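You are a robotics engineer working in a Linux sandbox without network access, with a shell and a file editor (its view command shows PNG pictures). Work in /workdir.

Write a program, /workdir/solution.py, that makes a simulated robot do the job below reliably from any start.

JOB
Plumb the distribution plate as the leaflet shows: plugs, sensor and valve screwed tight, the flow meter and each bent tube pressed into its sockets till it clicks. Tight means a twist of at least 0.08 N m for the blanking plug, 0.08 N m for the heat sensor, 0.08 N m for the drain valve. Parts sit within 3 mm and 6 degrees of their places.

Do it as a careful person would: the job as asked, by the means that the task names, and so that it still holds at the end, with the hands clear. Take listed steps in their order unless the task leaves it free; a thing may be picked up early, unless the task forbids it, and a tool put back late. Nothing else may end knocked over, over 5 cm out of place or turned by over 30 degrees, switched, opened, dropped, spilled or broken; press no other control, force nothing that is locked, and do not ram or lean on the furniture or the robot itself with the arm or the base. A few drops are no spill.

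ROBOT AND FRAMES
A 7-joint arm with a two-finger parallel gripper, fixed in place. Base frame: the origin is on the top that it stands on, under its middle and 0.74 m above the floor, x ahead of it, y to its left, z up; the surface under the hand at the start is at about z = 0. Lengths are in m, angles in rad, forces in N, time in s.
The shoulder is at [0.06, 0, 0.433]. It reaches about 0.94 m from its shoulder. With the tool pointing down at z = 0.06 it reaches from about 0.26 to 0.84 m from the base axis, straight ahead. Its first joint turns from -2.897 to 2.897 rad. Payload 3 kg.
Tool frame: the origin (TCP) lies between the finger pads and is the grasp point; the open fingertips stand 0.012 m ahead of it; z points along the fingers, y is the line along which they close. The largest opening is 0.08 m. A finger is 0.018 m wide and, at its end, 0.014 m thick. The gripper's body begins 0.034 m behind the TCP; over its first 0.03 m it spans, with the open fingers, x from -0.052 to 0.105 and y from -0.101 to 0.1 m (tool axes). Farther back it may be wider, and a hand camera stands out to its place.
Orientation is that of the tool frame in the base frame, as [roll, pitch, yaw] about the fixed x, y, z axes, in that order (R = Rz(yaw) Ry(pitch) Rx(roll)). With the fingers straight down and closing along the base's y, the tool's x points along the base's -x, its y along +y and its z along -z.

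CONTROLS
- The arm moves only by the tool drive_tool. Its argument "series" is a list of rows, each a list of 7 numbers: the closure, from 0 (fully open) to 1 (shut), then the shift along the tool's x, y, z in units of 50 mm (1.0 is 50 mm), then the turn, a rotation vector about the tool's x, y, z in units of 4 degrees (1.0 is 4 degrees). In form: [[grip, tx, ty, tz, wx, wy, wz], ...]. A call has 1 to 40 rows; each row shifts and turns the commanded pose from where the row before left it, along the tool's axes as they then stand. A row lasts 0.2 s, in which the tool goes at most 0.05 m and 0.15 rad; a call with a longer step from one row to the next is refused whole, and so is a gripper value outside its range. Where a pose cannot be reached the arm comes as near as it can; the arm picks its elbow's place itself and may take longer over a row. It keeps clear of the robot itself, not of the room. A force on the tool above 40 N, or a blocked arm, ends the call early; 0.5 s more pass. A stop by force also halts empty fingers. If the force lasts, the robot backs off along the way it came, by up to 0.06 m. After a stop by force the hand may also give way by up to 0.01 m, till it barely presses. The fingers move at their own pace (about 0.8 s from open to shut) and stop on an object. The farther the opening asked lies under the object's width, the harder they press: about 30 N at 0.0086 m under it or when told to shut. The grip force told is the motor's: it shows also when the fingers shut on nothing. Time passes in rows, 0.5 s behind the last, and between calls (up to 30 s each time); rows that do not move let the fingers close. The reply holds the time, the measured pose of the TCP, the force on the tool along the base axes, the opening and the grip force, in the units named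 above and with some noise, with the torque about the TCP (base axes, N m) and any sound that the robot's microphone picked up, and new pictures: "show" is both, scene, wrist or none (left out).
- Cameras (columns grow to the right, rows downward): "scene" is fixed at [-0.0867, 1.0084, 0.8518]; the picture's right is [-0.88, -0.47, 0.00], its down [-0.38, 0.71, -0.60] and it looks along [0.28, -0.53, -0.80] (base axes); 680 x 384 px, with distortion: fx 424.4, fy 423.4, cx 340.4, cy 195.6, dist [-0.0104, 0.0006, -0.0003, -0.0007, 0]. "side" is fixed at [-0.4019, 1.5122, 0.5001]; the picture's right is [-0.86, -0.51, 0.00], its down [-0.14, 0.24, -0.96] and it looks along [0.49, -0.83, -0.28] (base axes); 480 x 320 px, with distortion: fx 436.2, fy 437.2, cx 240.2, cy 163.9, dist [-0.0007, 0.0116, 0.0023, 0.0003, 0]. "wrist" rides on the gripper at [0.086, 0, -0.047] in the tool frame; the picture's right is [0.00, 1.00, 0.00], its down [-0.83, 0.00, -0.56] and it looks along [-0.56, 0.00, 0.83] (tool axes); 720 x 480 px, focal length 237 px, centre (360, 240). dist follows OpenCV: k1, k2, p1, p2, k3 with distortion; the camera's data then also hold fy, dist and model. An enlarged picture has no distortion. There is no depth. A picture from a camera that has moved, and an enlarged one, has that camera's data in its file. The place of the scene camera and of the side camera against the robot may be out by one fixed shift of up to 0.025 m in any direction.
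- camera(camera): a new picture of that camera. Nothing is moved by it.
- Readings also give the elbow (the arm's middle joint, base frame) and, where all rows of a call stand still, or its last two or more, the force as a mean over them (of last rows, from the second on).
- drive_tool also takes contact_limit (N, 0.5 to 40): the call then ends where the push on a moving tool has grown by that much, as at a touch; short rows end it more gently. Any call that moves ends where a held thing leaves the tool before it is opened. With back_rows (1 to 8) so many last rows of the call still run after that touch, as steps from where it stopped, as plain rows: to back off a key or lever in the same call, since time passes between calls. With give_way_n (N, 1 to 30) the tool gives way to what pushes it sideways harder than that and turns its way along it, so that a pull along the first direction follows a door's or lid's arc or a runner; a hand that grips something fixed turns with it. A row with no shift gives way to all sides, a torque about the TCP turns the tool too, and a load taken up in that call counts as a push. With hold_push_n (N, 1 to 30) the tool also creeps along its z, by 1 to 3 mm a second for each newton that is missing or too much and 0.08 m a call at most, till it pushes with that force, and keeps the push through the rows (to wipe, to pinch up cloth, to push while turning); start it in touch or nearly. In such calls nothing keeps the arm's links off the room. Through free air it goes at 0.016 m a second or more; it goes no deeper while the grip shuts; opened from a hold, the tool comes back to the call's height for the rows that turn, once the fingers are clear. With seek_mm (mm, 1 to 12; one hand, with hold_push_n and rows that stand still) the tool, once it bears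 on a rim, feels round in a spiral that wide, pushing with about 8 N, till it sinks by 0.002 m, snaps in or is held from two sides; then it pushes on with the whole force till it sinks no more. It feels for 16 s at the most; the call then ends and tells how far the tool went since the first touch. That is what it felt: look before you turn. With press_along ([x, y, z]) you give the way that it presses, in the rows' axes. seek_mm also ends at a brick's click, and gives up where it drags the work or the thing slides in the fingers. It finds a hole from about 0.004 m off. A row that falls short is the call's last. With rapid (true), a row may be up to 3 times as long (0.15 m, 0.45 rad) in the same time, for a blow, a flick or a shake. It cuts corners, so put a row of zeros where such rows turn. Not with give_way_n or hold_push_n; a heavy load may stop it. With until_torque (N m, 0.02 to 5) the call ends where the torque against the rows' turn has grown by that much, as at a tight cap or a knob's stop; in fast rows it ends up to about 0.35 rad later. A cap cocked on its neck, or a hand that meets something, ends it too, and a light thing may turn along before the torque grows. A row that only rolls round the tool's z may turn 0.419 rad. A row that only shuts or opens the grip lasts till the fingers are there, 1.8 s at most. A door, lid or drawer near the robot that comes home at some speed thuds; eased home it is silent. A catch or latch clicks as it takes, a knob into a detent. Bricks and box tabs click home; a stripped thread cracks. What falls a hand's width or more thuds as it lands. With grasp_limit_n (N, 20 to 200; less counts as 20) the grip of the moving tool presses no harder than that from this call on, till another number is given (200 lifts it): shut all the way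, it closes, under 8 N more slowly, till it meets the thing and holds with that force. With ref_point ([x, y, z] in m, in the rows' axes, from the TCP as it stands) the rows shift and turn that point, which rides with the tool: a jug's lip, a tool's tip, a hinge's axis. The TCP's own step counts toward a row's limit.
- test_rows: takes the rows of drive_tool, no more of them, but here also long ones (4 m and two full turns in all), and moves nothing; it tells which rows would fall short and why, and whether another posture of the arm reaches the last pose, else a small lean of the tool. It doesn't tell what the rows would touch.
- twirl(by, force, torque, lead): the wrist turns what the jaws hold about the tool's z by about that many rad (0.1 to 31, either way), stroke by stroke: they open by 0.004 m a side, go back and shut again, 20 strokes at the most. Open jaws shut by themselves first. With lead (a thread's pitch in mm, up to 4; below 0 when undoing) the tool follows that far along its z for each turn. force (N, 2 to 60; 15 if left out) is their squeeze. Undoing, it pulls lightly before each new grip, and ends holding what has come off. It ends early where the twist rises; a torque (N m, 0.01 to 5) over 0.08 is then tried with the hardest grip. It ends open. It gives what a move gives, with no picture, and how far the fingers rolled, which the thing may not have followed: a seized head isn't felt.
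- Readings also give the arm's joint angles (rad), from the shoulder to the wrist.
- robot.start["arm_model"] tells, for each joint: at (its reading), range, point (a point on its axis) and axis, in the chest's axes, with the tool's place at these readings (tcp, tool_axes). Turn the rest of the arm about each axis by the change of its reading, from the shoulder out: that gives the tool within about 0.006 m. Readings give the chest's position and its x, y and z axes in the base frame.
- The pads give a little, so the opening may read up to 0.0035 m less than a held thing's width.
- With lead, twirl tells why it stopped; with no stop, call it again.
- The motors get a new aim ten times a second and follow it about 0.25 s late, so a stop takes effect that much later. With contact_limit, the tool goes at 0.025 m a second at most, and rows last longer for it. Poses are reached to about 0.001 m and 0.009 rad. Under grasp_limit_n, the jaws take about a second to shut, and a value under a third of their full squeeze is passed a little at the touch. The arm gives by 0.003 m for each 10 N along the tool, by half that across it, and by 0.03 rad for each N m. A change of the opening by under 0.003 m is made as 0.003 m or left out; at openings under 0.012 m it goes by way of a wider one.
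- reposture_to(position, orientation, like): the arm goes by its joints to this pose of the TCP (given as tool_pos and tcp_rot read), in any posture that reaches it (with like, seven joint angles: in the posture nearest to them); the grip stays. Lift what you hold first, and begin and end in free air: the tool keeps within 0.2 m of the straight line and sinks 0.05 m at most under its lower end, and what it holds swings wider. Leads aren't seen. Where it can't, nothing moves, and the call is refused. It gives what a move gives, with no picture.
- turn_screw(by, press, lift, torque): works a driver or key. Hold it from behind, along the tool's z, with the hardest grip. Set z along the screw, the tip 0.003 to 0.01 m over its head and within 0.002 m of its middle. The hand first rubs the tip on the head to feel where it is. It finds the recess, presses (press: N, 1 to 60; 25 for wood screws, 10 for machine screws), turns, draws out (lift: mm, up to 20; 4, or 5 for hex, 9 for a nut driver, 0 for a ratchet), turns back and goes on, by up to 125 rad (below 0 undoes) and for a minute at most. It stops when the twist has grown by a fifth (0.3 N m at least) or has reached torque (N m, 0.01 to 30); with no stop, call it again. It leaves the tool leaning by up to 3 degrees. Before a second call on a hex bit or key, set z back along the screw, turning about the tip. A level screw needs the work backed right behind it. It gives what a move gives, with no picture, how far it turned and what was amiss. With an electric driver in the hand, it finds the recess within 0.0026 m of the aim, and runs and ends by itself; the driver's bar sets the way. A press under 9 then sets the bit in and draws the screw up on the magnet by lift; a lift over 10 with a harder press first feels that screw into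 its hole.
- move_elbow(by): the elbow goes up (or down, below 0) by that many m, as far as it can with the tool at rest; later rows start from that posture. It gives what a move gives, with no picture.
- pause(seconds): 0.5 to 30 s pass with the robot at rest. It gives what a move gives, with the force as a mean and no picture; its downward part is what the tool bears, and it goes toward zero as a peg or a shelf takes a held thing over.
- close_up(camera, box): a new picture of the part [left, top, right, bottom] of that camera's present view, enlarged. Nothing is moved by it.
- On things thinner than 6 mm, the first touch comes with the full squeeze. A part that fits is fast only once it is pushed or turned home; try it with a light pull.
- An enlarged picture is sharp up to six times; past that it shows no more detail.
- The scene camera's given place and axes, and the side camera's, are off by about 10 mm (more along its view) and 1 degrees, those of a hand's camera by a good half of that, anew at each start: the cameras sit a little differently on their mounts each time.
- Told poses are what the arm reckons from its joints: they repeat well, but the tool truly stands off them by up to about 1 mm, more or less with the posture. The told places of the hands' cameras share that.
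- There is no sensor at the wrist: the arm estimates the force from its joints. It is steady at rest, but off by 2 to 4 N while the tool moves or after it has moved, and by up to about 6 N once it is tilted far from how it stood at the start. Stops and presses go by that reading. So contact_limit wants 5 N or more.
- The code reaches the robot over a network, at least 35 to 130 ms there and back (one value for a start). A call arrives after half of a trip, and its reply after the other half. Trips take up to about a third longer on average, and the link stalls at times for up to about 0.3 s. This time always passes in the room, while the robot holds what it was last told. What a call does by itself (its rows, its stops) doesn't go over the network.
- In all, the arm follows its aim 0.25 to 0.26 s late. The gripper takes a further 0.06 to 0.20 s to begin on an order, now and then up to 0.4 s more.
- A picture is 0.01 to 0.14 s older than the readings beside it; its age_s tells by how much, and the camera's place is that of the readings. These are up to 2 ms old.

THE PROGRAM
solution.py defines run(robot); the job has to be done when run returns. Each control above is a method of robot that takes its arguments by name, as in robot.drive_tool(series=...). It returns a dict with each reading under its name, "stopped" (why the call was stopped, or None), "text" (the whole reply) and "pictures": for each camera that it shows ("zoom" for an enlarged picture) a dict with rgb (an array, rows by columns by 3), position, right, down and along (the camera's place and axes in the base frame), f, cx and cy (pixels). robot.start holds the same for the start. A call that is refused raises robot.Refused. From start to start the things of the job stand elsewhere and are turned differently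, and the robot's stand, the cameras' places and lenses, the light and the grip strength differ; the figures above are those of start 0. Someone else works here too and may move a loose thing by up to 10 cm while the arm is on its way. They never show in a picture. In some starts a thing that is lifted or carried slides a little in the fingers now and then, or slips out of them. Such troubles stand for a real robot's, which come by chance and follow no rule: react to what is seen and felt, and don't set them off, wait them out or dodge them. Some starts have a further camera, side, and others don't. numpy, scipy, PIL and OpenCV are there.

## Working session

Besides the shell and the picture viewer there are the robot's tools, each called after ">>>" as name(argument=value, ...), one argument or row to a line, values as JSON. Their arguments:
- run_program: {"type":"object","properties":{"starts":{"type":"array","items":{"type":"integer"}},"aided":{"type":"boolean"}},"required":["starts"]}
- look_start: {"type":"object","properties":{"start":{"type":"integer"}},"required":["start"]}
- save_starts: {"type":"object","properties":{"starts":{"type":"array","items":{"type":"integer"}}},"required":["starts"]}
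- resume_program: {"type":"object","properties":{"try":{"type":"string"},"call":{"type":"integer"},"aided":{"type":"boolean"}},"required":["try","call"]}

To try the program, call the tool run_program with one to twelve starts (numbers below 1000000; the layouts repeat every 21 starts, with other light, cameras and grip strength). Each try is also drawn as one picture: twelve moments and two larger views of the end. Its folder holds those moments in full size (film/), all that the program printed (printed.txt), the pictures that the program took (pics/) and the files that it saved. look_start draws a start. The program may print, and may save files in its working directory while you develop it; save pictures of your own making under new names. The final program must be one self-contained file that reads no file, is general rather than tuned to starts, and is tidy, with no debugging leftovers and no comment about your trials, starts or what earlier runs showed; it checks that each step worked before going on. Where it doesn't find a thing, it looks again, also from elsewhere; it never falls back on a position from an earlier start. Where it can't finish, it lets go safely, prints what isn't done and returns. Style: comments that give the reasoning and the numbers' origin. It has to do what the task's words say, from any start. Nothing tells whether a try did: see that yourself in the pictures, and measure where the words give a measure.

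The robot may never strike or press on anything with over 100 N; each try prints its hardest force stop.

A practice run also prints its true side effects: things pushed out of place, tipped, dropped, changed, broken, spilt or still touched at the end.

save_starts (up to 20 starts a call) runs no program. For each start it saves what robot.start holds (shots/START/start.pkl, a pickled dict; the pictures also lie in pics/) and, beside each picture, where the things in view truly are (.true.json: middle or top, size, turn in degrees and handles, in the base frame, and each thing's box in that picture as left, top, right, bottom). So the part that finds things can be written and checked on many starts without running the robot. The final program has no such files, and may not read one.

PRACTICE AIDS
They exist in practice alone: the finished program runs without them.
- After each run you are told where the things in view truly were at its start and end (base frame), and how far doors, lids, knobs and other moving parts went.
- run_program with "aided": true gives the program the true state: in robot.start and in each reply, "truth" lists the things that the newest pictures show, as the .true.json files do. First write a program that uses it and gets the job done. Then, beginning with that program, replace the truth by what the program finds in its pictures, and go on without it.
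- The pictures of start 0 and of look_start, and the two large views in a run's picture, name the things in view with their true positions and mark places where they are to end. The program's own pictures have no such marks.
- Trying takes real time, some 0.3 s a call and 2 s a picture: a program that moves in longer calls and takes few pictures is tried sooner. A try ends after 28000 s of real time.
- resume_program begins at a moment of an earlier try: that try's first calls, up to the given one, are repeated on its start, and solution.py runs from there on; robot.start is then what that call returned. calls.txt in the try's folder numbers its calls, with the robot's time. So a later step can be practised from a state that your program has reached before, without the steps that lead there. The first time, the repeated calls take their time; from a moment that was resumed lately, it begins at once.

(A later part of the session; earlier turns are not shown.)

```bash
cd /workdir; cat src/60_sight.py src/65_stock.py src/45_world.py; cat dev/log.py dev/exp_head.py
```

```text
# ------------------------------------------------------------------------------------------------
# Looking round
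# ------------------------------------------------------------------------------------------------

# The survey: a spot in the plate's frame, the hand's spin, and the camera's distance. Each part of
# the table round the plate shows from three or more sides; the near views look into the gaps
# between the plate and the racks.
SURVEY = [(0, 0, 0, 0.34), (0, 0.02, -1.3, 0.34), (-0.16, 0.03, -1.3, 0.22), (-0.22, 0.05, -1.3, 0.34),
          (-0.25, -0.03, 0, 0.34), (-0.2, -0.08, 1.5, 0.34), (-0.16, -0.04, 1.8, 0.22), (0.02, 0.02, 1.5, 0.34),
          (0, -0.05, 2.9, 0.34), (0.12, -0.13, 2.6, 0.34), (0.25, -0.03, 3.1, 0.34), (0.4, 0.02, 2.7, 0.34),
          (0.33, 0.1, 1.3, 0.34), (0.16, 0.14, 0, 0.34), (0.17, 0.03, -0.6, 0.22), (0.36, 0.12, -1.3, 0.34)]
REGION = (-0.42, 0.54), (-0.36, 0.32)       # where parts may lie, in the plate's frame
# Till the table has been seen: anything up to 0.11 m high, and a leaflet of any width close behind the plate.
UNSEEN = Model([box([-1, -1, 0], [1, 1, 0.11]), box([-1, 0, -0.16], [1, 0.302, 0], shifted(LEAFLET_FACE, Y * 0.17))])


def viewpoint(target, away, spin, slant, ahead):
    """The hand's pose that shows the target under a slant from the vertical, and at an angle ahead of the fingers."""
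    x, y = target[:2] - SHOULDER
    facing = rot(Z * (np.arctan2(y, x) + spin))
    R = facing @ rot(-Y * (slant - ahead)) @ hand_down(0)
    return frame(R, target - facing @ [np.sin(slant), 0, -np.cos(slant)] * away - R @ CAMERA[:3, 3])


class Cell:
    """The robot with what it knows of its table."""

    def __init__(self, robot):
        self.robot, self.arm = robot, Arm(robot)
        self.seat, self.plate = Seat(), None
        self.scene, self.scene_known = None, False      # the fixed camera's view, and whether its pose is calibrated
        self.fixtures, self.loose, self.fitted = [], [], []
        self.waiting = []           # parts that cannot be moved till others are out of their way
        self.failed = []            # poses of the hand that did not work, so that a new try differs
        self.lost = []              # parts that have to be sought anew, with the poses that they had last
        self.load, self.searches = None, 0
        self.caution, self.play = 1, PLAY       # the share of its usual gaps that the hand keeps, and its fingers' play

    def things(self, *but):
        return [thing for thing in self.fixtures + self.fitted + self.loose if thing not in but]

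    def snap(self, points, margin=8):
        """An enlarged picture from the hand's camera that holds the points."""
        blank = {'rgb': np.zeros((*PICTURE[::-1], 0)), 'f': FOCAL, 'cx': CENTRE[0], 'cy': CENTRE[1]}
        return self.snap_box(View(blank, self.seat.place(self.arm.pose)).box_round(points, margin))

    def snap_box(self, corners):
        picture = self.robot.close_up(camera='wrist', box=corners)['pictures']['zoom']
        return View(picture, self.seat.place(self.arm.pose), self.arm.pose, self.arm.width)

    def snap_from_afar(self, points, margin=8):
        """An enlarged picture from the fixed camera that holds the points."""
        picture = self.robot.close_up(camera='scene', box=self.scene.box_round(points, margin))['pictures']['zoom']
        return View(picture, self.scene.pose, self.arm.pose, self.arm.width)

    def vantages(self, target, away):
        """Clear poses within reach that show the target, with their spins and slants.

        Close to the robot's foot only far and slanting views are to be had, so these fill up a short list.
        """
        rows = np.array([(spin, slant * DEG, ahead * DEG) for spin in np.arange(SPIN_LOW + 0.25, SPIN_HIGH - 0.2, 0.3)
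                         for slant, ahead in ((8, 12), (20, 20), (32, 32), (40, 22), (50, 22), (45, 10))])
        points, found = np.r_[PALM_SKIN, finger_skin(self.arm.width)], []
        for more in 1, 1.3, 1.6:
            hands = np.array([viewpoint(target, away * more, *row) for row in rows])
            good = (room_at(self.arm, self.things(), hands) > 0.1) & (least_gap(self.things(), hands, points) > 0.015)
            found.append((hands[good], rows[good, 0], rows[good, 1]))
            if good.sum() >= 12:
                break
        return [np.concatenate(column) for column in zip(*found)]

    def tour(self, stops):
        """Pictures of the table from the stops, which are given as in SURVEY."""
        views = []
        for x, y, spin, away in stops:
            hands, spins, slants = self.vantages(put(self.plate, [x, y, 0]), away)
            if len(hands):
                travel(self.arm, hands[np.argmin(abs(spins - spin) + 1.5 * abs(slants - 20 * DEG))], self.things())
                views.append(self.snap_box([120, 0, 600, 320]))     # the part of the picture above the fingers
        return views

    def find_plate(self):
        """The plate's rough place from the fixed camera, bettered with the hand's."""
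        picture = self.robot.camera(camera='scene')['pictures']['scene']
        pose = frame(np.c_[picture['right'], picture['down'], picture['along']], picture['position'])
        self.scene = View(picture, pose)
        _, self.plate = search_plate(self.scene)
        self.fixtures = [STAND, Thing(WALL, self.plate), Thing(UNSEEN, self.plate)]
        for view in self.tour([(0, -0.02, 0, 0.4)]):
            score, self.plate = match_plate(view, self.plate, 0.1, np.arange(-6, 7) * DEG, 0.003)
            if score > 0.35:
                return
        raise Trouble('the plate was not found')

    def survey(self):
        """Calibrates both cameras on the plate, and finds the racks and the leaflet. Gives the views."""
        self.find_plate()
        self.fixtures = [STAND, Thing(WALL, self.plate), Thing(UNSEEN, self.plate)]
        views, from_afar = [], []
        for stops in batches(SURVEY, 4):    # at one of these times the arm is out of the fixed camera's way
            views += self.tour(stops)
            from_afar.append(self.snap_from_afar(put(self.plate, PLATE.outline[:, :3]), 20))
        self.seat, self.plate = calibrate(views, self.plate)
        if (pose := calibrate_fixed(from_afar, self.plate)) is not None:
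            self.scene.pose, self.scene_known = pose, True
        self.fixtures = [STAND, Thing(WALL, self.plate), Thing(PLATE, self.plate), find_leaflet(views, self.plate),
                         *[find_board(model, views, self.plate) for model in BOARDS]]
        return views

    def look_round(self, part, count=3):
        """Close pictures of a part and what is near it, from sides that differ and are not hidden."""
        kind, target = part.model, put(part.pose, part.model.middle)
        hands, spins, _ = self.vantages(target, 0.2 + kind.size / 2)
        if not len(hands):
            raise Trouble(f'the {kind.name} cannot be looked at')
        eyes = carry(hands, CAMERA[None, :3, 3])[:, 0]
        points, others = put(part.pose, kind.skin[::len(kind.skin) // 30]), self.things(part)
        merit = np.array([1 - hides(others, points, eye).mean() for eye in eyes]) - 0.03 * abs(spins - polar(self.arm.pose)[5])
        sights, chosen = unit(target - eyes), []
        for _ in range(count):
            parted = np.min([np.minimum(length(sights - sights[i]), 0.7) for i in chosen] or [0], 0)
            chosen.append(np.argmax(merit + 1.5 * parted))
        views = []
        for i in sorted(chosen, key=lambda i: spins[i], reverse=bool(spins[chosen].mean() < polar(self.arm.pose)[5])):
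            travel(self.arm, hands[i], self.things())
            views.append(self.snap(target + np.r_[np.eye(3)[:2], -np.eye(3)[:2]] * (kind.size + 0.06)))
        return views

# ------------------------------------------------------------------------------------------------
# Keeping track of the loose parts
# ------------------------------------------------------------------------------------------------

SURE, LIKELY = 0.5, 0.36        # true parts score 0.55 to 0.8, less if half hidden; look-alikes stay under 0.5
# What stands out most is sought first, so that it cannot pass for a plainer part.
SEARCH_ORDER = sorted(KINDS, key=lambda kind: (kind.screwed, ['green', 'red', 'orange', 'blue', 'gold', 'black', 'white',
                                                              'silver', 'steel'].index(kind.colour)))


def missing(cell, kind):
    return sum(sort is kind for sort, _ in STEPS) - sum(part.model is kind for part in cell.fitted + cell.loose)


def straightened(kind, pose):
    """The pose set upright if it leans by no more than a fit errs, which is most for a short part."""
    on_the_table = abs(pose[2, 3]) < 0.002
    if lean(pose) > (2 if not kind.screwed else 10 if on_the_table else 5) * DEG:
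        return pose
    pose = frame(p=put(pose, kind.middle)) @ frame(swing(pose[:3, 2], Z) @ pose[:3, :3]) @ frame(p=-kind.middle)
    return shifted(pose, -Z * pose[2, 3] * on_the_table)


def square_round(cell, point, half):
    return [(middle - half, middle + half) for middle in put(inv(cell.plate), point)[:2]]


def inspect(cell, part):
    """Looks closely at where the part should be, and sets its pose anew. Gives its score and the pictures."""
    kind, known = part.model, cell.things(part)
    views = [view.reduced(2) for view in cell.look_round(part)]
    region = square_round(cell, put(part.pose, kind.middle), kind.size + 0.03)
    bars = find_bars(views, cell.plate, region, [kind.radius])[kind.radius]
    found = find_kind(kind, 1, bars, views, known, np.arange(-2, 3) * 15 * DEG)
    score, pose = best_first(found + [judge(kind, part.pose, views, known, reach) for reach in (0.0012, 0.003)])[0]
    if score > LIKELY:
        part.pose = straightened(kind, pose)
    return score, views


def take_stock(cell, views, region=REGION):
    """Adds the missing parts that show clearly to the loose ones. Gives the doubtful sightings, best first."""
    kinds = [kind for kind in SEARCH_ORDER if missing(cell, kind)]
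    bars, doubtful = find_bars(views, cell.plate, region, sorted({kind.radius for kind in kinds})), []
    for kind in kinds:
        count = missing(cell, kind)
        for score, pose in find_kind(kind, count, bars[kind.radius], views, cell.things())[:count + 2]:
            if score > SURE and missing(cell, kind):
                cell.loose.append(Thing(kind, pose))
            elif score > 0.25:
                doubtful.append((score, Thing(kind, pose)))
    return [part for _, part in best_first(doubtful)]


def settle_doubts(cell, doubtful):
    """Takes a close look at doubtful sightings of parts that are still missing."""
    weak = []
    for part in doubtful:
        if missing(cell, part.model) and distance(cell.loose, put(part.pose, part.model.marks)).min() > 0:
            score, _ = inspect(cell, part)
            if score > SURE:
                cell.loose.append(part)
            elif score > LIKELY:
                weak.append((score, part))
    for _, part in best_first(weak):
        if missing(cell, part.model) and distance(cell.loose, put(part.pose, part.model.marks)).min() > 0:
            cell.loose.append(part)


def search(cell, kind, near=None):
    """Looks for a missing part: round the point near which it was last seen, then all over the table."""
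    count = missing(cell, kind)
    if near is not None:
        x, y, _ = put(inv(cell.plate), near)
        views = cell.tour([(x, y, spin, 0.32) for spin in (-1.5, -0.3, 0.9, 2.1, 3.2)])
        settle_doubts(cell, take_stock(cell, views, square_round(cell, near, 0.13 + kind.size)))
    if missing(cell, kind) == count:
        cell.searches += 1          # each new search looks from other sides
        turn = 0.5 * np.sin(2.0 * cell.searches)
        settle_doubts(cell, take_stock(cell, cell.tour([(x, y, spin + turn, 0.85 * away) for x, y, spin, away in SURVEY])))


def locate(cell, part):
    """Makes sure of a part's pose just before it is handled. Gives the pictures."""
    score, views = inspect(cell, part)
    if score < LIKELY:
        lose(cell, part)
        raise Trouble(f'the {part.model.name} is not where it was')
    return views


def lose(cell, part):
    cell.loose.remove(part)
    cell.lost.append(part)

# ------------------------------------------------------------------------------------------------
# What stands on the table
# ------------------------------------------------------------------------------------------------


class Thing:
    """A model at a pose."""

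    def __init__(self, model, pose):
        self.model, self.pose = model, pose
        self.troubles = 0           # how often handling it went wrong


def distance(things, points, most=0.02):
    """How far each point is from the things, up to most."""
    flat = points.reshape(-1, 3)
    gap = np.full(len(flat), float(most))
    for thing in things:
        shape = thing.model.shape
        local = put(inv(thing.pose), flat)
        near = np.flatnonzero(((local > shape.low - most) & (local < shape.high + most)).all(1))
        for chunk in batches(near, 4000):
            gap[chunk] = np.minimum(gap[chunk], shape.distance(local[chunk]))
    return gap.reshape(points.shape[:-1])


def clearance(things, points, most=0.02):
    """How far each point is from the things and from the table, up to most."""
    return np.minimum(distance(things, points, most), points[..., 2])


def hides(things, points, eye):
    """Which points the things hide from the eye."""
    behind = np.zeros(len(points), bool)
    for thing in things if len(points) else ():
        back = inv(thing.pose)
        behind |= thing.model.shape.hides(put(back, points), put(back, eye))
    return behind


def screen(things):
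    """A test for the points that the things or the hand hide from a view."""
    def hidden(points, view):
        on_hand = length(view.eye - view.hand[:3, 3]) < 0.12        # then the camera's own box is not in the way
        return hides([Thing(Model(fingers(view.opening) + PALM[:1 if on_hand else None]), view.hand), *things], points, view.eye)

    return hidden


def plate_model():
    pieces, outline = [box([-0.15, -0.1, 0], [0.15, 0.1, PLATE_TOP])], []
    for side in 1, -1:                  # the brackets that hold it down
        pieces += [box([side * 0.15, y - 0.012, 0], [side * 0.166, y + 0.012, 0.003]) for y in (0.07, -0.07)]
    for n in NODES:                     # the rim, and the bore at the bottom of its chamfer
        radius, top, bore, depth = (PORT_RADIUS, PORT_TOP, 0.0057, 0.001) if n in PORTS else \
            (SOCKET_RADIUS, SOCKET_TOP, 0.0071, 0.0018)
        pieces.append(rod(node(n, PLATE_TOP), node(n, top - depth), radius))
        outline += [circle(node(n, top - 0.0004), radius), circle(node(n, top - depth), bore)]
    points, normals = channel_borders()
    return Model(pieces, outline + [lines(points, np.cross(Z, normals))])


def board(size, extra=()):
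    low, high = np.array(size) * [-0.5, -0.5, 0], np.array(size) * [0.5, 0.5, 1]
    edges = box_edges(low, high)
    return Model([box(low, high), *extra], [edges[edges[:, 2] > 0]])


LEAFLET_FACE = frame(rot(X * 62 * DEG))


def leaflet_model():
    """A sheet that leans back from its foot on the x axis: its edges, panel lines and the view from above."""
    along = [(-0.21, 0.21, 0), (-0.2, 0.2, 0.007), (-0.2, 0.2, 0.094), (0.083, 0.185, 0.009), (0.083, 0.185, 0.078)]
    upward = [(x, 0, 0.15) for x in (-0.21, -0.067, 0.068, 0.21)] + [(x, 0.009, 0.078) for x in (0.083, 0.185)]
    ends = [[[a, y, 0], [b, y, 0]] for a, b, y in along] + [[[x, a, 0], [x, b, 0]] for x, a, b in upward]
    return Model([box([-0.21, 0, -0.16], [0.21, 0.302, 0], LEAFLET_FACE)], [straight(*put(LEAFLET_FACE, pair)) for pair in ends])


PLATE, LEAFLET = plate_model(), leaflet_model()
# What the hand keeps off is 4 mm wider than the sheet, whose side edges show poorly, and has the stand's ledge.
LEAFLET_BODY = Model([box([-0.214, 0, -0.16], [0.214, 0.306, 0], LEAFLET_FACE), box([-0.214, -0.005, 0], [0.214, 0.01, 0.006])])
# The wooden racks lie square to the plate. One has a post that props up the orange tube.
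BOARDS = [board([0.184, 0.22, 0.02]), board([0.19, 0.16, 0.02], [rod([0.075, 0.018, 0.02], [0.075, 0.018, 0.084], 0.005)]),
          board([0.2, 0.036, 0.01])]
# The bench ends at a wall, 0.41 m behind the plate's middle.
WALL = Model([box([-2, 0.41, 0], [2, 1, 2])])
# The slab that the robot is bolted to, its pedestal, the robot's foot and its mast, in the base frame.
STAND = Thing(Model([box([-0.25, -0.1305, 0.065], [0.1475, 0.2165, 0.102]), rod([-0.01, 0.045, 0], [-0.01, 0.045, 0.07], 0.125),
                     rod([0.04, 0, 0.1], [0.04, 0, 0.3], 0.095), rod([-0.2, 0.16, 0.1], [-0.2, 0.16, 1], 0.07)]), np.eye(4))

# ---- development logging
_T0=time.time();_C=[None];_PICS=[]
_LOG=open('log.txt','w')
def P(*a): print('%4d %4d'%(time.time()-_T0,_C[0].arm.reply['t'] if _C[0] else 0),*a,flush=True,file=_LOG)
class Spy:
    def __init__(s,r): s.r=r;s.truth=[];s.Refused=r.Refused;s.start=r.start;s.n=0;s.see(r.start)
    def see(s,r):
        if r.get('truth'): s.truth=r['truth']
    def __getattr__(s,n):
        def f(**k):
            
            try: r=getattr(s.r,n)(**k)
            except s.Refused as e: P('   REFUSED',s.n,n,str(e)[:200]);raise
            s.n+=1;s.see(r)
            if n=='test_rows' and 'fall short' in r['text']: P('   SHORT',s.n,len(k['series']),r['text'][:330].replace('\n',' | '))
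            if n=='twirl': s.rolled+=r['fingers rolled']
            if 'seek_mm' in k: P('   SEEK',r.get('the tool went since the first touch'))
            if r.get('stopped') and 'twist at' not in r['stopped']: P('   STOP',s.n,n,r['stopped'].replace('the force on the tool changed by as much as was asked','touch')[:90].split(';')[0],np.array(r.get('tool_pos',0))*1e3,r.get('ft_force'))
            h=[l for l in r['text'].splitlines() if l.startswith('heard')]
            if h and h!=['heard: snap']: P('   SOUND',s.n,h)
            return r
        return f
def _err(k,T):
    tr=[t for t in _C[0].robot.truth if t['name'].replace('bent ','')==k.name]
    if not tr: return ''
    H=[Q for kk,Q in STEPS if kk is k][0][:3,:3];s=k.skin@H.T;cen=put(T,((s.min(0)+s.max(0))/2)@H)
    t=min(tr,key=lambda t:length(cen-t['centre']));return 'err %s tilt %.1f/%s'%(((cen-t['centre'])*1e3).round(1),lean(T)/DEG,t['tilt'])
def _nm(k): return k.name.split()[k.screwed or k is METER]
def _say(m,part):
    h=part.pose@m.turn@m.grip.hand;e=m.goal@m.grip.hand
    return '%.2f t%d/%d hold %s'%(m.cost,tilt(h)/DEG,tilt(e)/DEG,(m.grip.hold[:3,3]*1e3).round())+(' lean%d'%(lean(m.goal)/DEG) if lean(m.goal)>.1 else '')+(' rough' if m.grip.rough else '')+(' BOLD' if _C[0].caution<1 else '')+''.join(' !'+b.model.name[:6] for b in m.blockers)
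def _wrap(name,after=None,before=None):
    g=globals()[name]
    def f(*a,**k):
        if before: before(*a,**k)
        r=g(*a,**k)
        if after: after(r,*a,**k)
        return r
    globals()[name]=f
def _draw(view,items,tag):
    im=view.rgb.copy()
    for model,T,hid in items:
        p,t,w=model.contour(put(inv(T),view.eye))
        if len(p):
            k=~hid(put(T,p),view);p=p[k]
        for a in view.pixels(put(T,p)):
            if abs(a).max()<5000: cv2.circle(im,tuple((a*16).astype(int).tolist()),12,(255,0,255) if model is not PLATE else (255,255,0),-1,cv2.LINE_AA,4)
    cv2.imwrite('o%04d_%s.jpg'%(_C[0].robot.n,tag),im[...,::-1])
def _keep(tag,**k):
    pickle.dump(k,open('k%04d_%s.pkl'%(_C[0].robot.n,tag),'wb'))
def _things(ts): return [(getattr(t.model,'name',''),t.pose) for t in ts]
_wrap('take_stock',lambda r,c,*a:P('stock',[_nm(p.model) for p in c.loose],'doubt',[_nm(p.model) for p in r if missing(c,p.model)]))
def _a(r,c,p):
    P('inspect',_nm(p.model),'%.2f'%r[0],put(p.pose,p.model.middle)*1e3,'lean %.0f'%(lean(p.pose)/DEG),_err(p.model,p.pose))
    for i,v in enumerate(r[1]): _draw(v,[(p.model,p.pose,screen(c.things(p)))],'insp%d'%i)
_wrap('inspect',_a)
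_wrap('plan_step',lambda r,c,p,pl:P('plan',_nm(p.model),_say(r[0],p),r[1]))
_wrap('plan_aside',lambda r,c,p:P('aside',_nm(p.model),_say(r,p)))
_wrap('plan_pressing',lambda r,c,p:P('pressing',_nm(p.model),r and _say(r,p)))
_wrap('take',lambda r,c,p,m,v:P('took call',c.robot.n,'w %.1f'%(c.arm.width*1e3),'short',(c.load.pose@m.grip.hand)[:3,3]*1e3))
_wrap('lift_off',lambda r,c:r or P('CAUGHT'))
_fo=fit_outline
def fit_outline(*a,**k):
    r=_fo(*a,**k);who=sys._getframe(1).f_code.co_name
    if who=='last_look': P('  hover',r[1]/(r[2]+1e-9),r[2].round(),(r[0][:3,3]-a[1][:3,3])*1e3);_draw(a[2][-1],[(a[0],r[0],a[3])],'hover')
    if who=='fitted': _FITS.append(r)
    return r
import sys,os
_FITS=[]
def _b(c,v,w): c._was=c.load.pose.copy();_FITS.clear()
def _a(r,c,vs,w):
    l=c.load;d=inv(l.grip.hold)@l.grip.hand@l.pose@l.grip.hold;i=int(np.argmin([abs(f[0]-l.part.pose).max() for f in _FITS]))
    P('  inhand %.2f #%d'%(r,i),_FITS[i][1]/(_FITS[i][2]+1e-9),_FITS[i][2].round(),'shift',(d[:3,3]*1e3).round(1),'rot',(rotvec(d[:3,:3])/DEG).round(1),_err(l.kind,l.part.pose))
    _keep('hand',views=[pack(v) for v in vs],kind=l.kind.name,grip=tuple(l.grip),was=c._was,now=l.pose,plate=c.plate,truth=c.robot.truth,fitted=_things(c.fitted))
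    for j,v in enumerate(vs): _draw(v,[(l.kind,l.part.pose,screen(c.fitted))],'hand%d'%j)
_wrap('fit_in_hand',_a,_b)
def _a(r,c,p,pl):
    c._seen=r
    if VERBOSE: P('  place',(r[1][:3,3]-pl[:3,3])*1e3,rotvec(r[1][:3,:3]@pl[:3,:3].T)/DEG)
_wrap('look_at_place',_a)
_wrap('steer',lambda r,a,l,h,hs:VERBOSE and P('  steer %.2f'%(r*1e3),err6(a,lifted(h,hs[-1])),a.force))
_wrap('bear_down',lambda r,c,z,f,*d:P('  bear',f,r,c.arm.force-z,'z %.1f'%(c.load.part.pose[2,3]*1e3-28.4)))
_wrap('turn',lambda r,c,w:P('  turn',w,r[:60],'rolled %.1f'%(c.robot.rolled/2/np.pi)),lambda c,w:setattr(c.robot,'rolled',0))
def _a(r,c,p,pl):
    P('SEAT',_nm(p.model),'%.1f'%(r*1e3),_err(p.model,pl),'call',c.robot.n)
    for j,v in enumerate(c._seen[0]): _draw(v,[(p.model,c._seen[1],screen(c.things(p)))],'seat%d'%j)
_wrap('height_over_seat',_a)
def _a(r,arm,goal,things,load):
    if not r:
        P('   NOWAY',_C[0].robot.n,polar(arm.pose),polar(goal),arm.posture);_keep('way',pose=arm.pose,posture=arm.posture,goal=goal,width=arm.width,load=load,**_state(_C[0]))
_wrap('cross_over',_a)
_wrap('set_down',lambda r,c,g:P('set down, call',c.robot.n))
_wrap('search',None,lambda c,k,near=None:P('search',_nm(k),near))
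_wrap('calibrate_fixed',lambda r,vs,pl:P('scene',None if r is None else ((r[:3,3]-vs[0].eye)*1e3,rotvec(r[:3,:3]@vs[0].pose[:3,:3].T)/DEG)))
def pack(v):
    return dict(rgb=cv2.imencode('.png',v.rgb)[1],f=v.f,cx=v.centre[0]+.5,cy=v.centre[1]+.5,hand=v.hand,opening=v.opening,pose=v.pose)
def _state(c):
    return dict(seat=(c.seat.camera,c.seat.drift),plate=c.plate,fix=[f.pose for f in c.fixtures],loose=_things(c.loose),fitted=_things(c.fitted),opening=c.arm.opening,start=c._start,scene=pack(c.scene),known=c.scene_known)
_wrap('advance',None,lambda c,*a:_keep('cell',**_state(c)))
def _load(c,d):
    K={k.name:k for k in KINDS};s=d['scene']
    c.seat.camera,c.seat.drift=d['seat'];c.plate=d['plate'];c.scene=View({**s,'rgb':cv2.imdecode(s['rgb'],1)},s['pose']);c.scene_known=d['known']
    c.fixtures=[STAND]+[Thing(m,p) for m,p in zip([WALL,PLATE,LEAFLET_BODY]+BOARDS,d['fix'][1:])]
    c.loose=[Thing(K[n],p) for n,p in d['loose']];c.fitted=[Thing(K[n],p) for n,p in d['fitted']]
_Cell=Cell;RESUME=None;ONLY={};VERBOSE=False;USE_CACHE=True
def Cell(robot):
    sp=Spy(robot);d=RESUME and pickle.load(open(RESUME,'rb'))
    if d: sp.start=d['start'];sp.n=int(RESUME.split('/')[-1][1:5])
    c=_C[0]=_Cell(sp);c._start={k:v for k,v in sp.start.items() if k!='pictures'}
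    if d: c.arm.note(robot.start);c.arm.opening=d['opening'];_load(c,d)
    else: c._key='/workdir/cache/%s.pkl'%'_'.join('%.4f'%x for x in robot.start['pictures']['scene']['position'])
    return c
_look=look_over_table
def look_over_table(c):
    if RESUME: return True
    if USE_CACHE and os.path.exists(c._key): _load(c,pickle.load(open(c._key,'rb')));return True
    _look(c)
    try: pickle.dump(_state(c),open(c._key,'wb'))
    except OSError: pass
    return True
_work=work_on
def work_on(c,kind,place):
    i=int(np.argmin([abs(c.plate@p-place).max() for k,p in STEPS]))
    if ONLY and i not in ONLY or RESUME and any(abs(f.pose[:3,3]-place[:3,3]).max()<1e-3 for f in c.fitted): return True
    return _work(c,kind,place)
_persist=persist
def persist(c,action,tries):
    def f():
        try: return action()
        except Exception as e:
            P('EXC call',c.robot.n,e,'|',' '.join([fr.name for fr in traceback.extract_tb(e.__traceback__) if fr.name not in('f','<lambda>')][3:]));raise
    return _persist(c,f,tries)
import traceback
_print=print
def print(*a,**k):
    if 'file' in k or not str(a[0]).startswith('Trying'): _print(*a,**k)
np.set_printoptions(suppress=True,linewidth=200,precision=2)
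import pickle,time
def err6(a,T):
    return np.r_[(a.pose[:3,3]-T[:3,3]),rotvec(a.pose[:3,:3]@T[:3,:3].T)]*1e3
```

```bash
cd /workdir; cat dev/q3.py dev/q1.py dev/util.py dev/sub.py; ls dev cache; ls runs | tail -20
```

```text
from q1 import *
def nm(k): return k.name.split()[k.screwed or k is METER]
def one(s):
    c=world(s);o=[];t0=time.time();n=0
    for kind,place in STEPS:
        if not any(p.model is kind for p in c.loose): o.append('NO '+kind.name);continue
        t=time.time();part=[p for p in c.loose if p.model is kind][0];P=c.plate@place;l=[]
        for it in range(7):
            c.waiting=[]
            try: m,last=plan_step(c,part,P)
            except Trouble as e: l.append('FAIL');break
            p=part
            while m and m.blockers:
                l.append('[%s]'%say(m,p));c.waiting.append(p);p=min(m.blockers,key=lambda b:-b.model.size);last=False
                try: m=plan_aside(c,p)
                except Trouble: m=None
            if not m: l.append('STUCK '+nm(p.model));break
            l.append(('BOLD ' if c.caution<1 else '')+('' if p is part else nm(p.model)+':')+say(m,p));p.pose=m.goal if last else settle(p.model,m.goal);n+=1
            if last: break
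        if len(l)>1 or l==['FAIL'] or m.cost>.8: o.append(nm(kind)+' '+' > '.join(l)+(' %ds'%(time.time()-t) if time.time()-t>15 else ''))
        c.loose.remove(part);c.fitted.append(Thing(kind,P))
    return '%d %ds n%d | '%(s,time.time()-t0,n)+' | '.join(o)
for r in pmap(one,list(map(int,sys.argv[1:])) or STARTS): print(r,flush=True)
import os;os.environ['OMP_NUM_THREADS']=os.environ['OPENBLAS_NUM_THREADS']='1'
from util import *
A=pickle.load(open('close_e,plug.pkl','rb'))
for f in 'close_meter,or.pkl','close_meter,se.pkl':
    B=pickle.load(open(f,'rb'));keys={(r[0],r[1]) for r in B}
    A=[r for r in A if (r[0],r[1]) not in keys]+B
def world(s):
    d,c=load(s)
    c.loose=[Thing([k for k in KINDS if k.name==r[1]][0],r[6] if r[5] else true_pose(r[7])) for r in A if r[0]==s]
    for t in d['truth']:
        k=kind_of(t)
        if not any(p.model is k and length(put(p.pose,k.middle)-t['centre'])<.04 for p in c.loose): c.loose.append(Thing(k,true_pose(t)))
    return c
def settle(kind,pose):
    r=max(kind.rests,key=lambda rest: rest[2, :3] @ pose[2, :3]);return on_table(kind,pose @ frame(swing(r[2, :3], pose[2, :3])))
def say(m,part):
    if not m: return '-'
    h=part.pose@m.turn@m.grip.hand;e=m.goal@m.grip.hand
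    return '%.2f t%d/%d'%(m.cost,tilt(h)/DEG,tilt(e)/DEG)+(' lean%d'%(lean(m.goal)/DEG) if lean(m.goal)>.1 else '')+(' rough' if m.grip.rough else '')+''.join(' !'+b.model.name[:6] for b in m.blockers)
def one(s):
    c=world(s);o=[];t0=time.time()
    for kind,place in STEPS:
        t=time.time();part=[p for p in c.loose if p.model is kind][0];g=Grips(kind);P=c.plate@place
        m=plan_fitting(c,part,g,P);p=plan_parking(c,part,g,(m.cost-.3) if m else 8)
        if not m or m.cost>.7 or p or time.time()-t>4: o.append('%s(%d) %s'%(kind.name.split()[kind.screwed or kind is METER],lean(part.pose)/DEG,say(m,part))+(' P '+say(p,part) if p else '')+(' %ds'%(time.time()-t) if time.time()-t>4 else ''))
        c.loose.remove(part);c.fitted.append(Thing(kind,P))
    return '%d %ds | '%(s,time.time()-t0)+' | '.join(o)
if __name__=='__main__':
  for r in pmap(one,list(map(int,sys.argv[1:])) or STARTS): print(r,flush=True)
from lib import *
import pickle,time,glob,json,sys
np.set_printoptions(suppress=True,linewidth=200,precision=2)
def unpack(p,seat=Seat()):
    return View({**p,'rgb':cv2.imdecode(p['rgb'],1)},seat.place(p['hand']),p['hand'],p.get('opening',0.08))
def save(name,ims,cols,sc=1):
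    h=max(x.shape[0] for x in ims);w=max(x.shape[1] for x in ims);b=[]
    for x in ims:
        if x.ndim==2: x=np.dstack([x]*3)
        y=np.zeros((h,w,3),np.uint8);y[:x.shape[0],:x.shape[1]]=np.clip(x,0,255)
        b.append(y if sc==1 else cv2.resize(y,None,fx=sc,fy=sc,interpolation=cv2.INTER_AREA if sc<1 else cv2.INTER_CUBIC))
    while len(b)%cols: b.append(np.zeros_like(b[0]))
    cv2.imwrite('/workdir/pics/'+name+'.png',np.vstack([np.hstack(b[i:i+cols]) for i in range(0,len(b),cols)])[...,::-1])
def draw(view,model,T,im=None,col=(255,0,255),hidden=None,sc=1):
    im=(view.rgb.copy() if sc==1 else cv2.resize(view.rgb,None,fx=sc,fy=sc,interpolation=cv2.INTER_CUBIC)) if im is None else im
    p,t,w=model.contour(put(inv(T),view.eye))
    if hidden is not None and len(p):
        k=~hidden(put(T,p),view);p,t=p[k],t[k]
    for a,b in zip(view.pixels(put(T,p-t*.0004)),view.pixels(put(T,p+t*.0004))):
        if abs(a).max()<5000 and abs(b).max()<5000: cv2.line(im,tuple((((a+.5)*sc-.5)*16).astype(int).tolist()),tuple((((b+.5)*sc-.5)*16).astype(int).tolist()),col,1,cv2.LINE_AA,4)
    return im
def nohide(p,v): return np.zeros(len(p),bool)
def kind_of(t):
    return [k for k in KINDS if k.name==t['name'].replace('bent ','')][0]
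def true_pose(t):
    k=kind_of(t);H=[T for kk,T in STEPS if kk is k][0]
    R=rot(Z*t['yaw']*DEG)@H[:3,:3]
    return frame(R,[*t['centre'][:2],t['foot_top_z'][0]])
def crop(v,k,T,size=240,hidden=None,txt=''):
    c=v.pixels(put(T,k.middle));h=max(20,length(k.shape.high-k.middle)*1.35*v.f/put(inv(v.pose),put(T,k.middle))[2]);z=size/2/h
    M=np.array([[z,0,size/2-z*c[0]],[0,z,size/2-z*c[1]]])
    w=View(dict(rgb=cv2.warpAffine(v.rgb,M,(size,size),flags=cv2.INTER_CUBIC),f=v.f*z,cx=0,cy=0),v.pose,v.hand,v.opening);w.centre=M@[*v.centre,1]
    im=draw(w,k,T,hidden=hidden);cv2.putText(im,txt,(2,14),0,.5,(255,255,0),1);return im
def bestviews(V,k,T):
    p=put(T,k.middle)
    return sorted([v for v in V if v.shows(v.pixels(p),15)],key=lambda v:length(v.eye-p))
class Fake:
    class Refused(Exception): pass
    def __init__(s,start): s.start=start
def load(s,run=None):
    f=sorted(glob.glob(f'/workdir/runs/{run or "01[89]"}_start{s}/data.pkl'))[-1]
    d=pickle.load(open(f,'rb'));c=Cell(Fake(d['start']));c.seat.camera,c.seat.drift=d['seat'];c.plate=d['plate']
    c.fixtures=[Thing(m,p) for m,p in zip([STAND.model,WALL,PLATE,LEAFLET_BODY]+BOARDS,d['fix'])]
    return d,c
STARTS=[s for s in range(21,42) if glob.glob(f'/workdir/runs/01[89]_start{s}/data.pkl')]
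def error(k,T,truth):
    tr=[t for t in truth if kind_of(t) is k]
    def cen(T):
        H=[P for kk,P in STEPS if kk is k][0][:3,:3];s=k.skin@H.T;return put(T,((s.min(0)+s.max(0))/2)@H)
    return min((length(cen(T)-t['centre'])*1e3,abs(lean(T)/DEG-t['tilt'])) for t in tr)
def pmap(f,xs):
    import multiprocessing as mp
    cv2.setNumThreads(1)
    with mp.Pool(2) as p:
        for r in p.imap(f,xs): yield r
KN={k.name:k for k in KINDS}
def cell_from(f):
    d=pickle.load(open(f,'rb'));c=Cell(Fake(d['start']));c.seat.camera,c.seat.drift=d['seat'];c.plate=d['plate']
    c.fixtures=[STAND]+[Thing(m,p) for m,p in zip([WALL,PLATE,LEAFLET_BODY]+BOARDS,d['fix'][1:])]
    c.loose=[Thing(KN[n],p) for n,p in d['loose']];c.fitted=[Thing(KN[n],p) for n,p in d['fitted']]
    return c
def ck(run,i=-1): return sorted(glob.glob(f'/workdir/runs/{run}/k*_cell.pkl'))[i]
FIX=['stand','wall','plate','leaflet','b0','b1','b2']
def names(c): return dict(zip(map(id,c.fixtures),FIX))|{id(t):t.model.name for t in c.loose+c.fitted}
def sub(f,a,b):
    f='/workdir/'+f;s=open(f).read();assert a in s,(f,a);open(f,'w').write(s.replace(a,b))
def cut(f,a,b,new):
    f='/workdir/'+f;s=open(f).read();i=s.index(a);j=s.index(b,i) if b else len(s);open(f,'w').write(s[:i]+new+s[j:])
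cache:
-0.0215_0.9290_0.9349.pkl
-0.2105_0.9920_0.8200.pkl
0.3358_1.0041_0.7229.pkl
0.5195_0.9266_0.6595.pkl
0.9816_0.9264_1.0857.pkl
1.2659_0.3447_1.0231.pkl

dev:
c1.py
c2.py
cache0.pkl
cache10.pkl
cache11.pkl
cache12.pkl
cache15.pkl
cache5.pkl
cache6.pkl
cache8.pkl
close_e,plug.pkl
close_meter,or.pkl
close_meter,se.pkl
common.py
d1.py
e1.py
e2.py
e3.py
e4.py
e5.py
e6.py
e7.py
e8.py
exp_head.py
f0.py
f1.py
f2.py
f3.py
f4.py
f5.py
g1.py
g2.py
g3.py
g4.py
g5.py
g6.py
g7.py
g8.py
hard.py
k1.py
k2.py
l1.py
layouts.pkl
lib.py
log.py
m1.py
o1
o2
old.pkl
p1.py
q1.py
q10.py
q2.py
q3.py
q4.py
q5.py
q6.py
q7.py
q8.py
q9.py
r1.py
s1.py
sub.py
surv21.pkl
surv22.pkl
surv23.pkl
surv24.pkl
surv25.pkl
surv26.pkl
surv27.pkl
surv28.pkl
surv29.pkl
surv30.pkl
surv31.pkl
surv32.pkl
surv33.pkl
surv35.pkl
surv36.pkl
surv37.pkl
surv38.pkl
surv39.pkl
surv40.pkl
surv41.pkl
t1.py
t2.py
t3.py
t4.py
t5.py
t6.py
util.py
v1.py
v2.py
v3.py
v4.py
w1.py
w2.py
w3.py
x0.pkl
x1.py
x2.py
x3.py
x4.py
y1.py
y2.py
y3.py
019_start36
019_start37
019_start38
019_start39
019_start40
019_start41
020_start25
021_start25
022_start25
023_start25
024_start41
025_start41
026_start41
027_start41
028_start21
028_start26
028_start27
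028_start32
028_start33
028_start41
```

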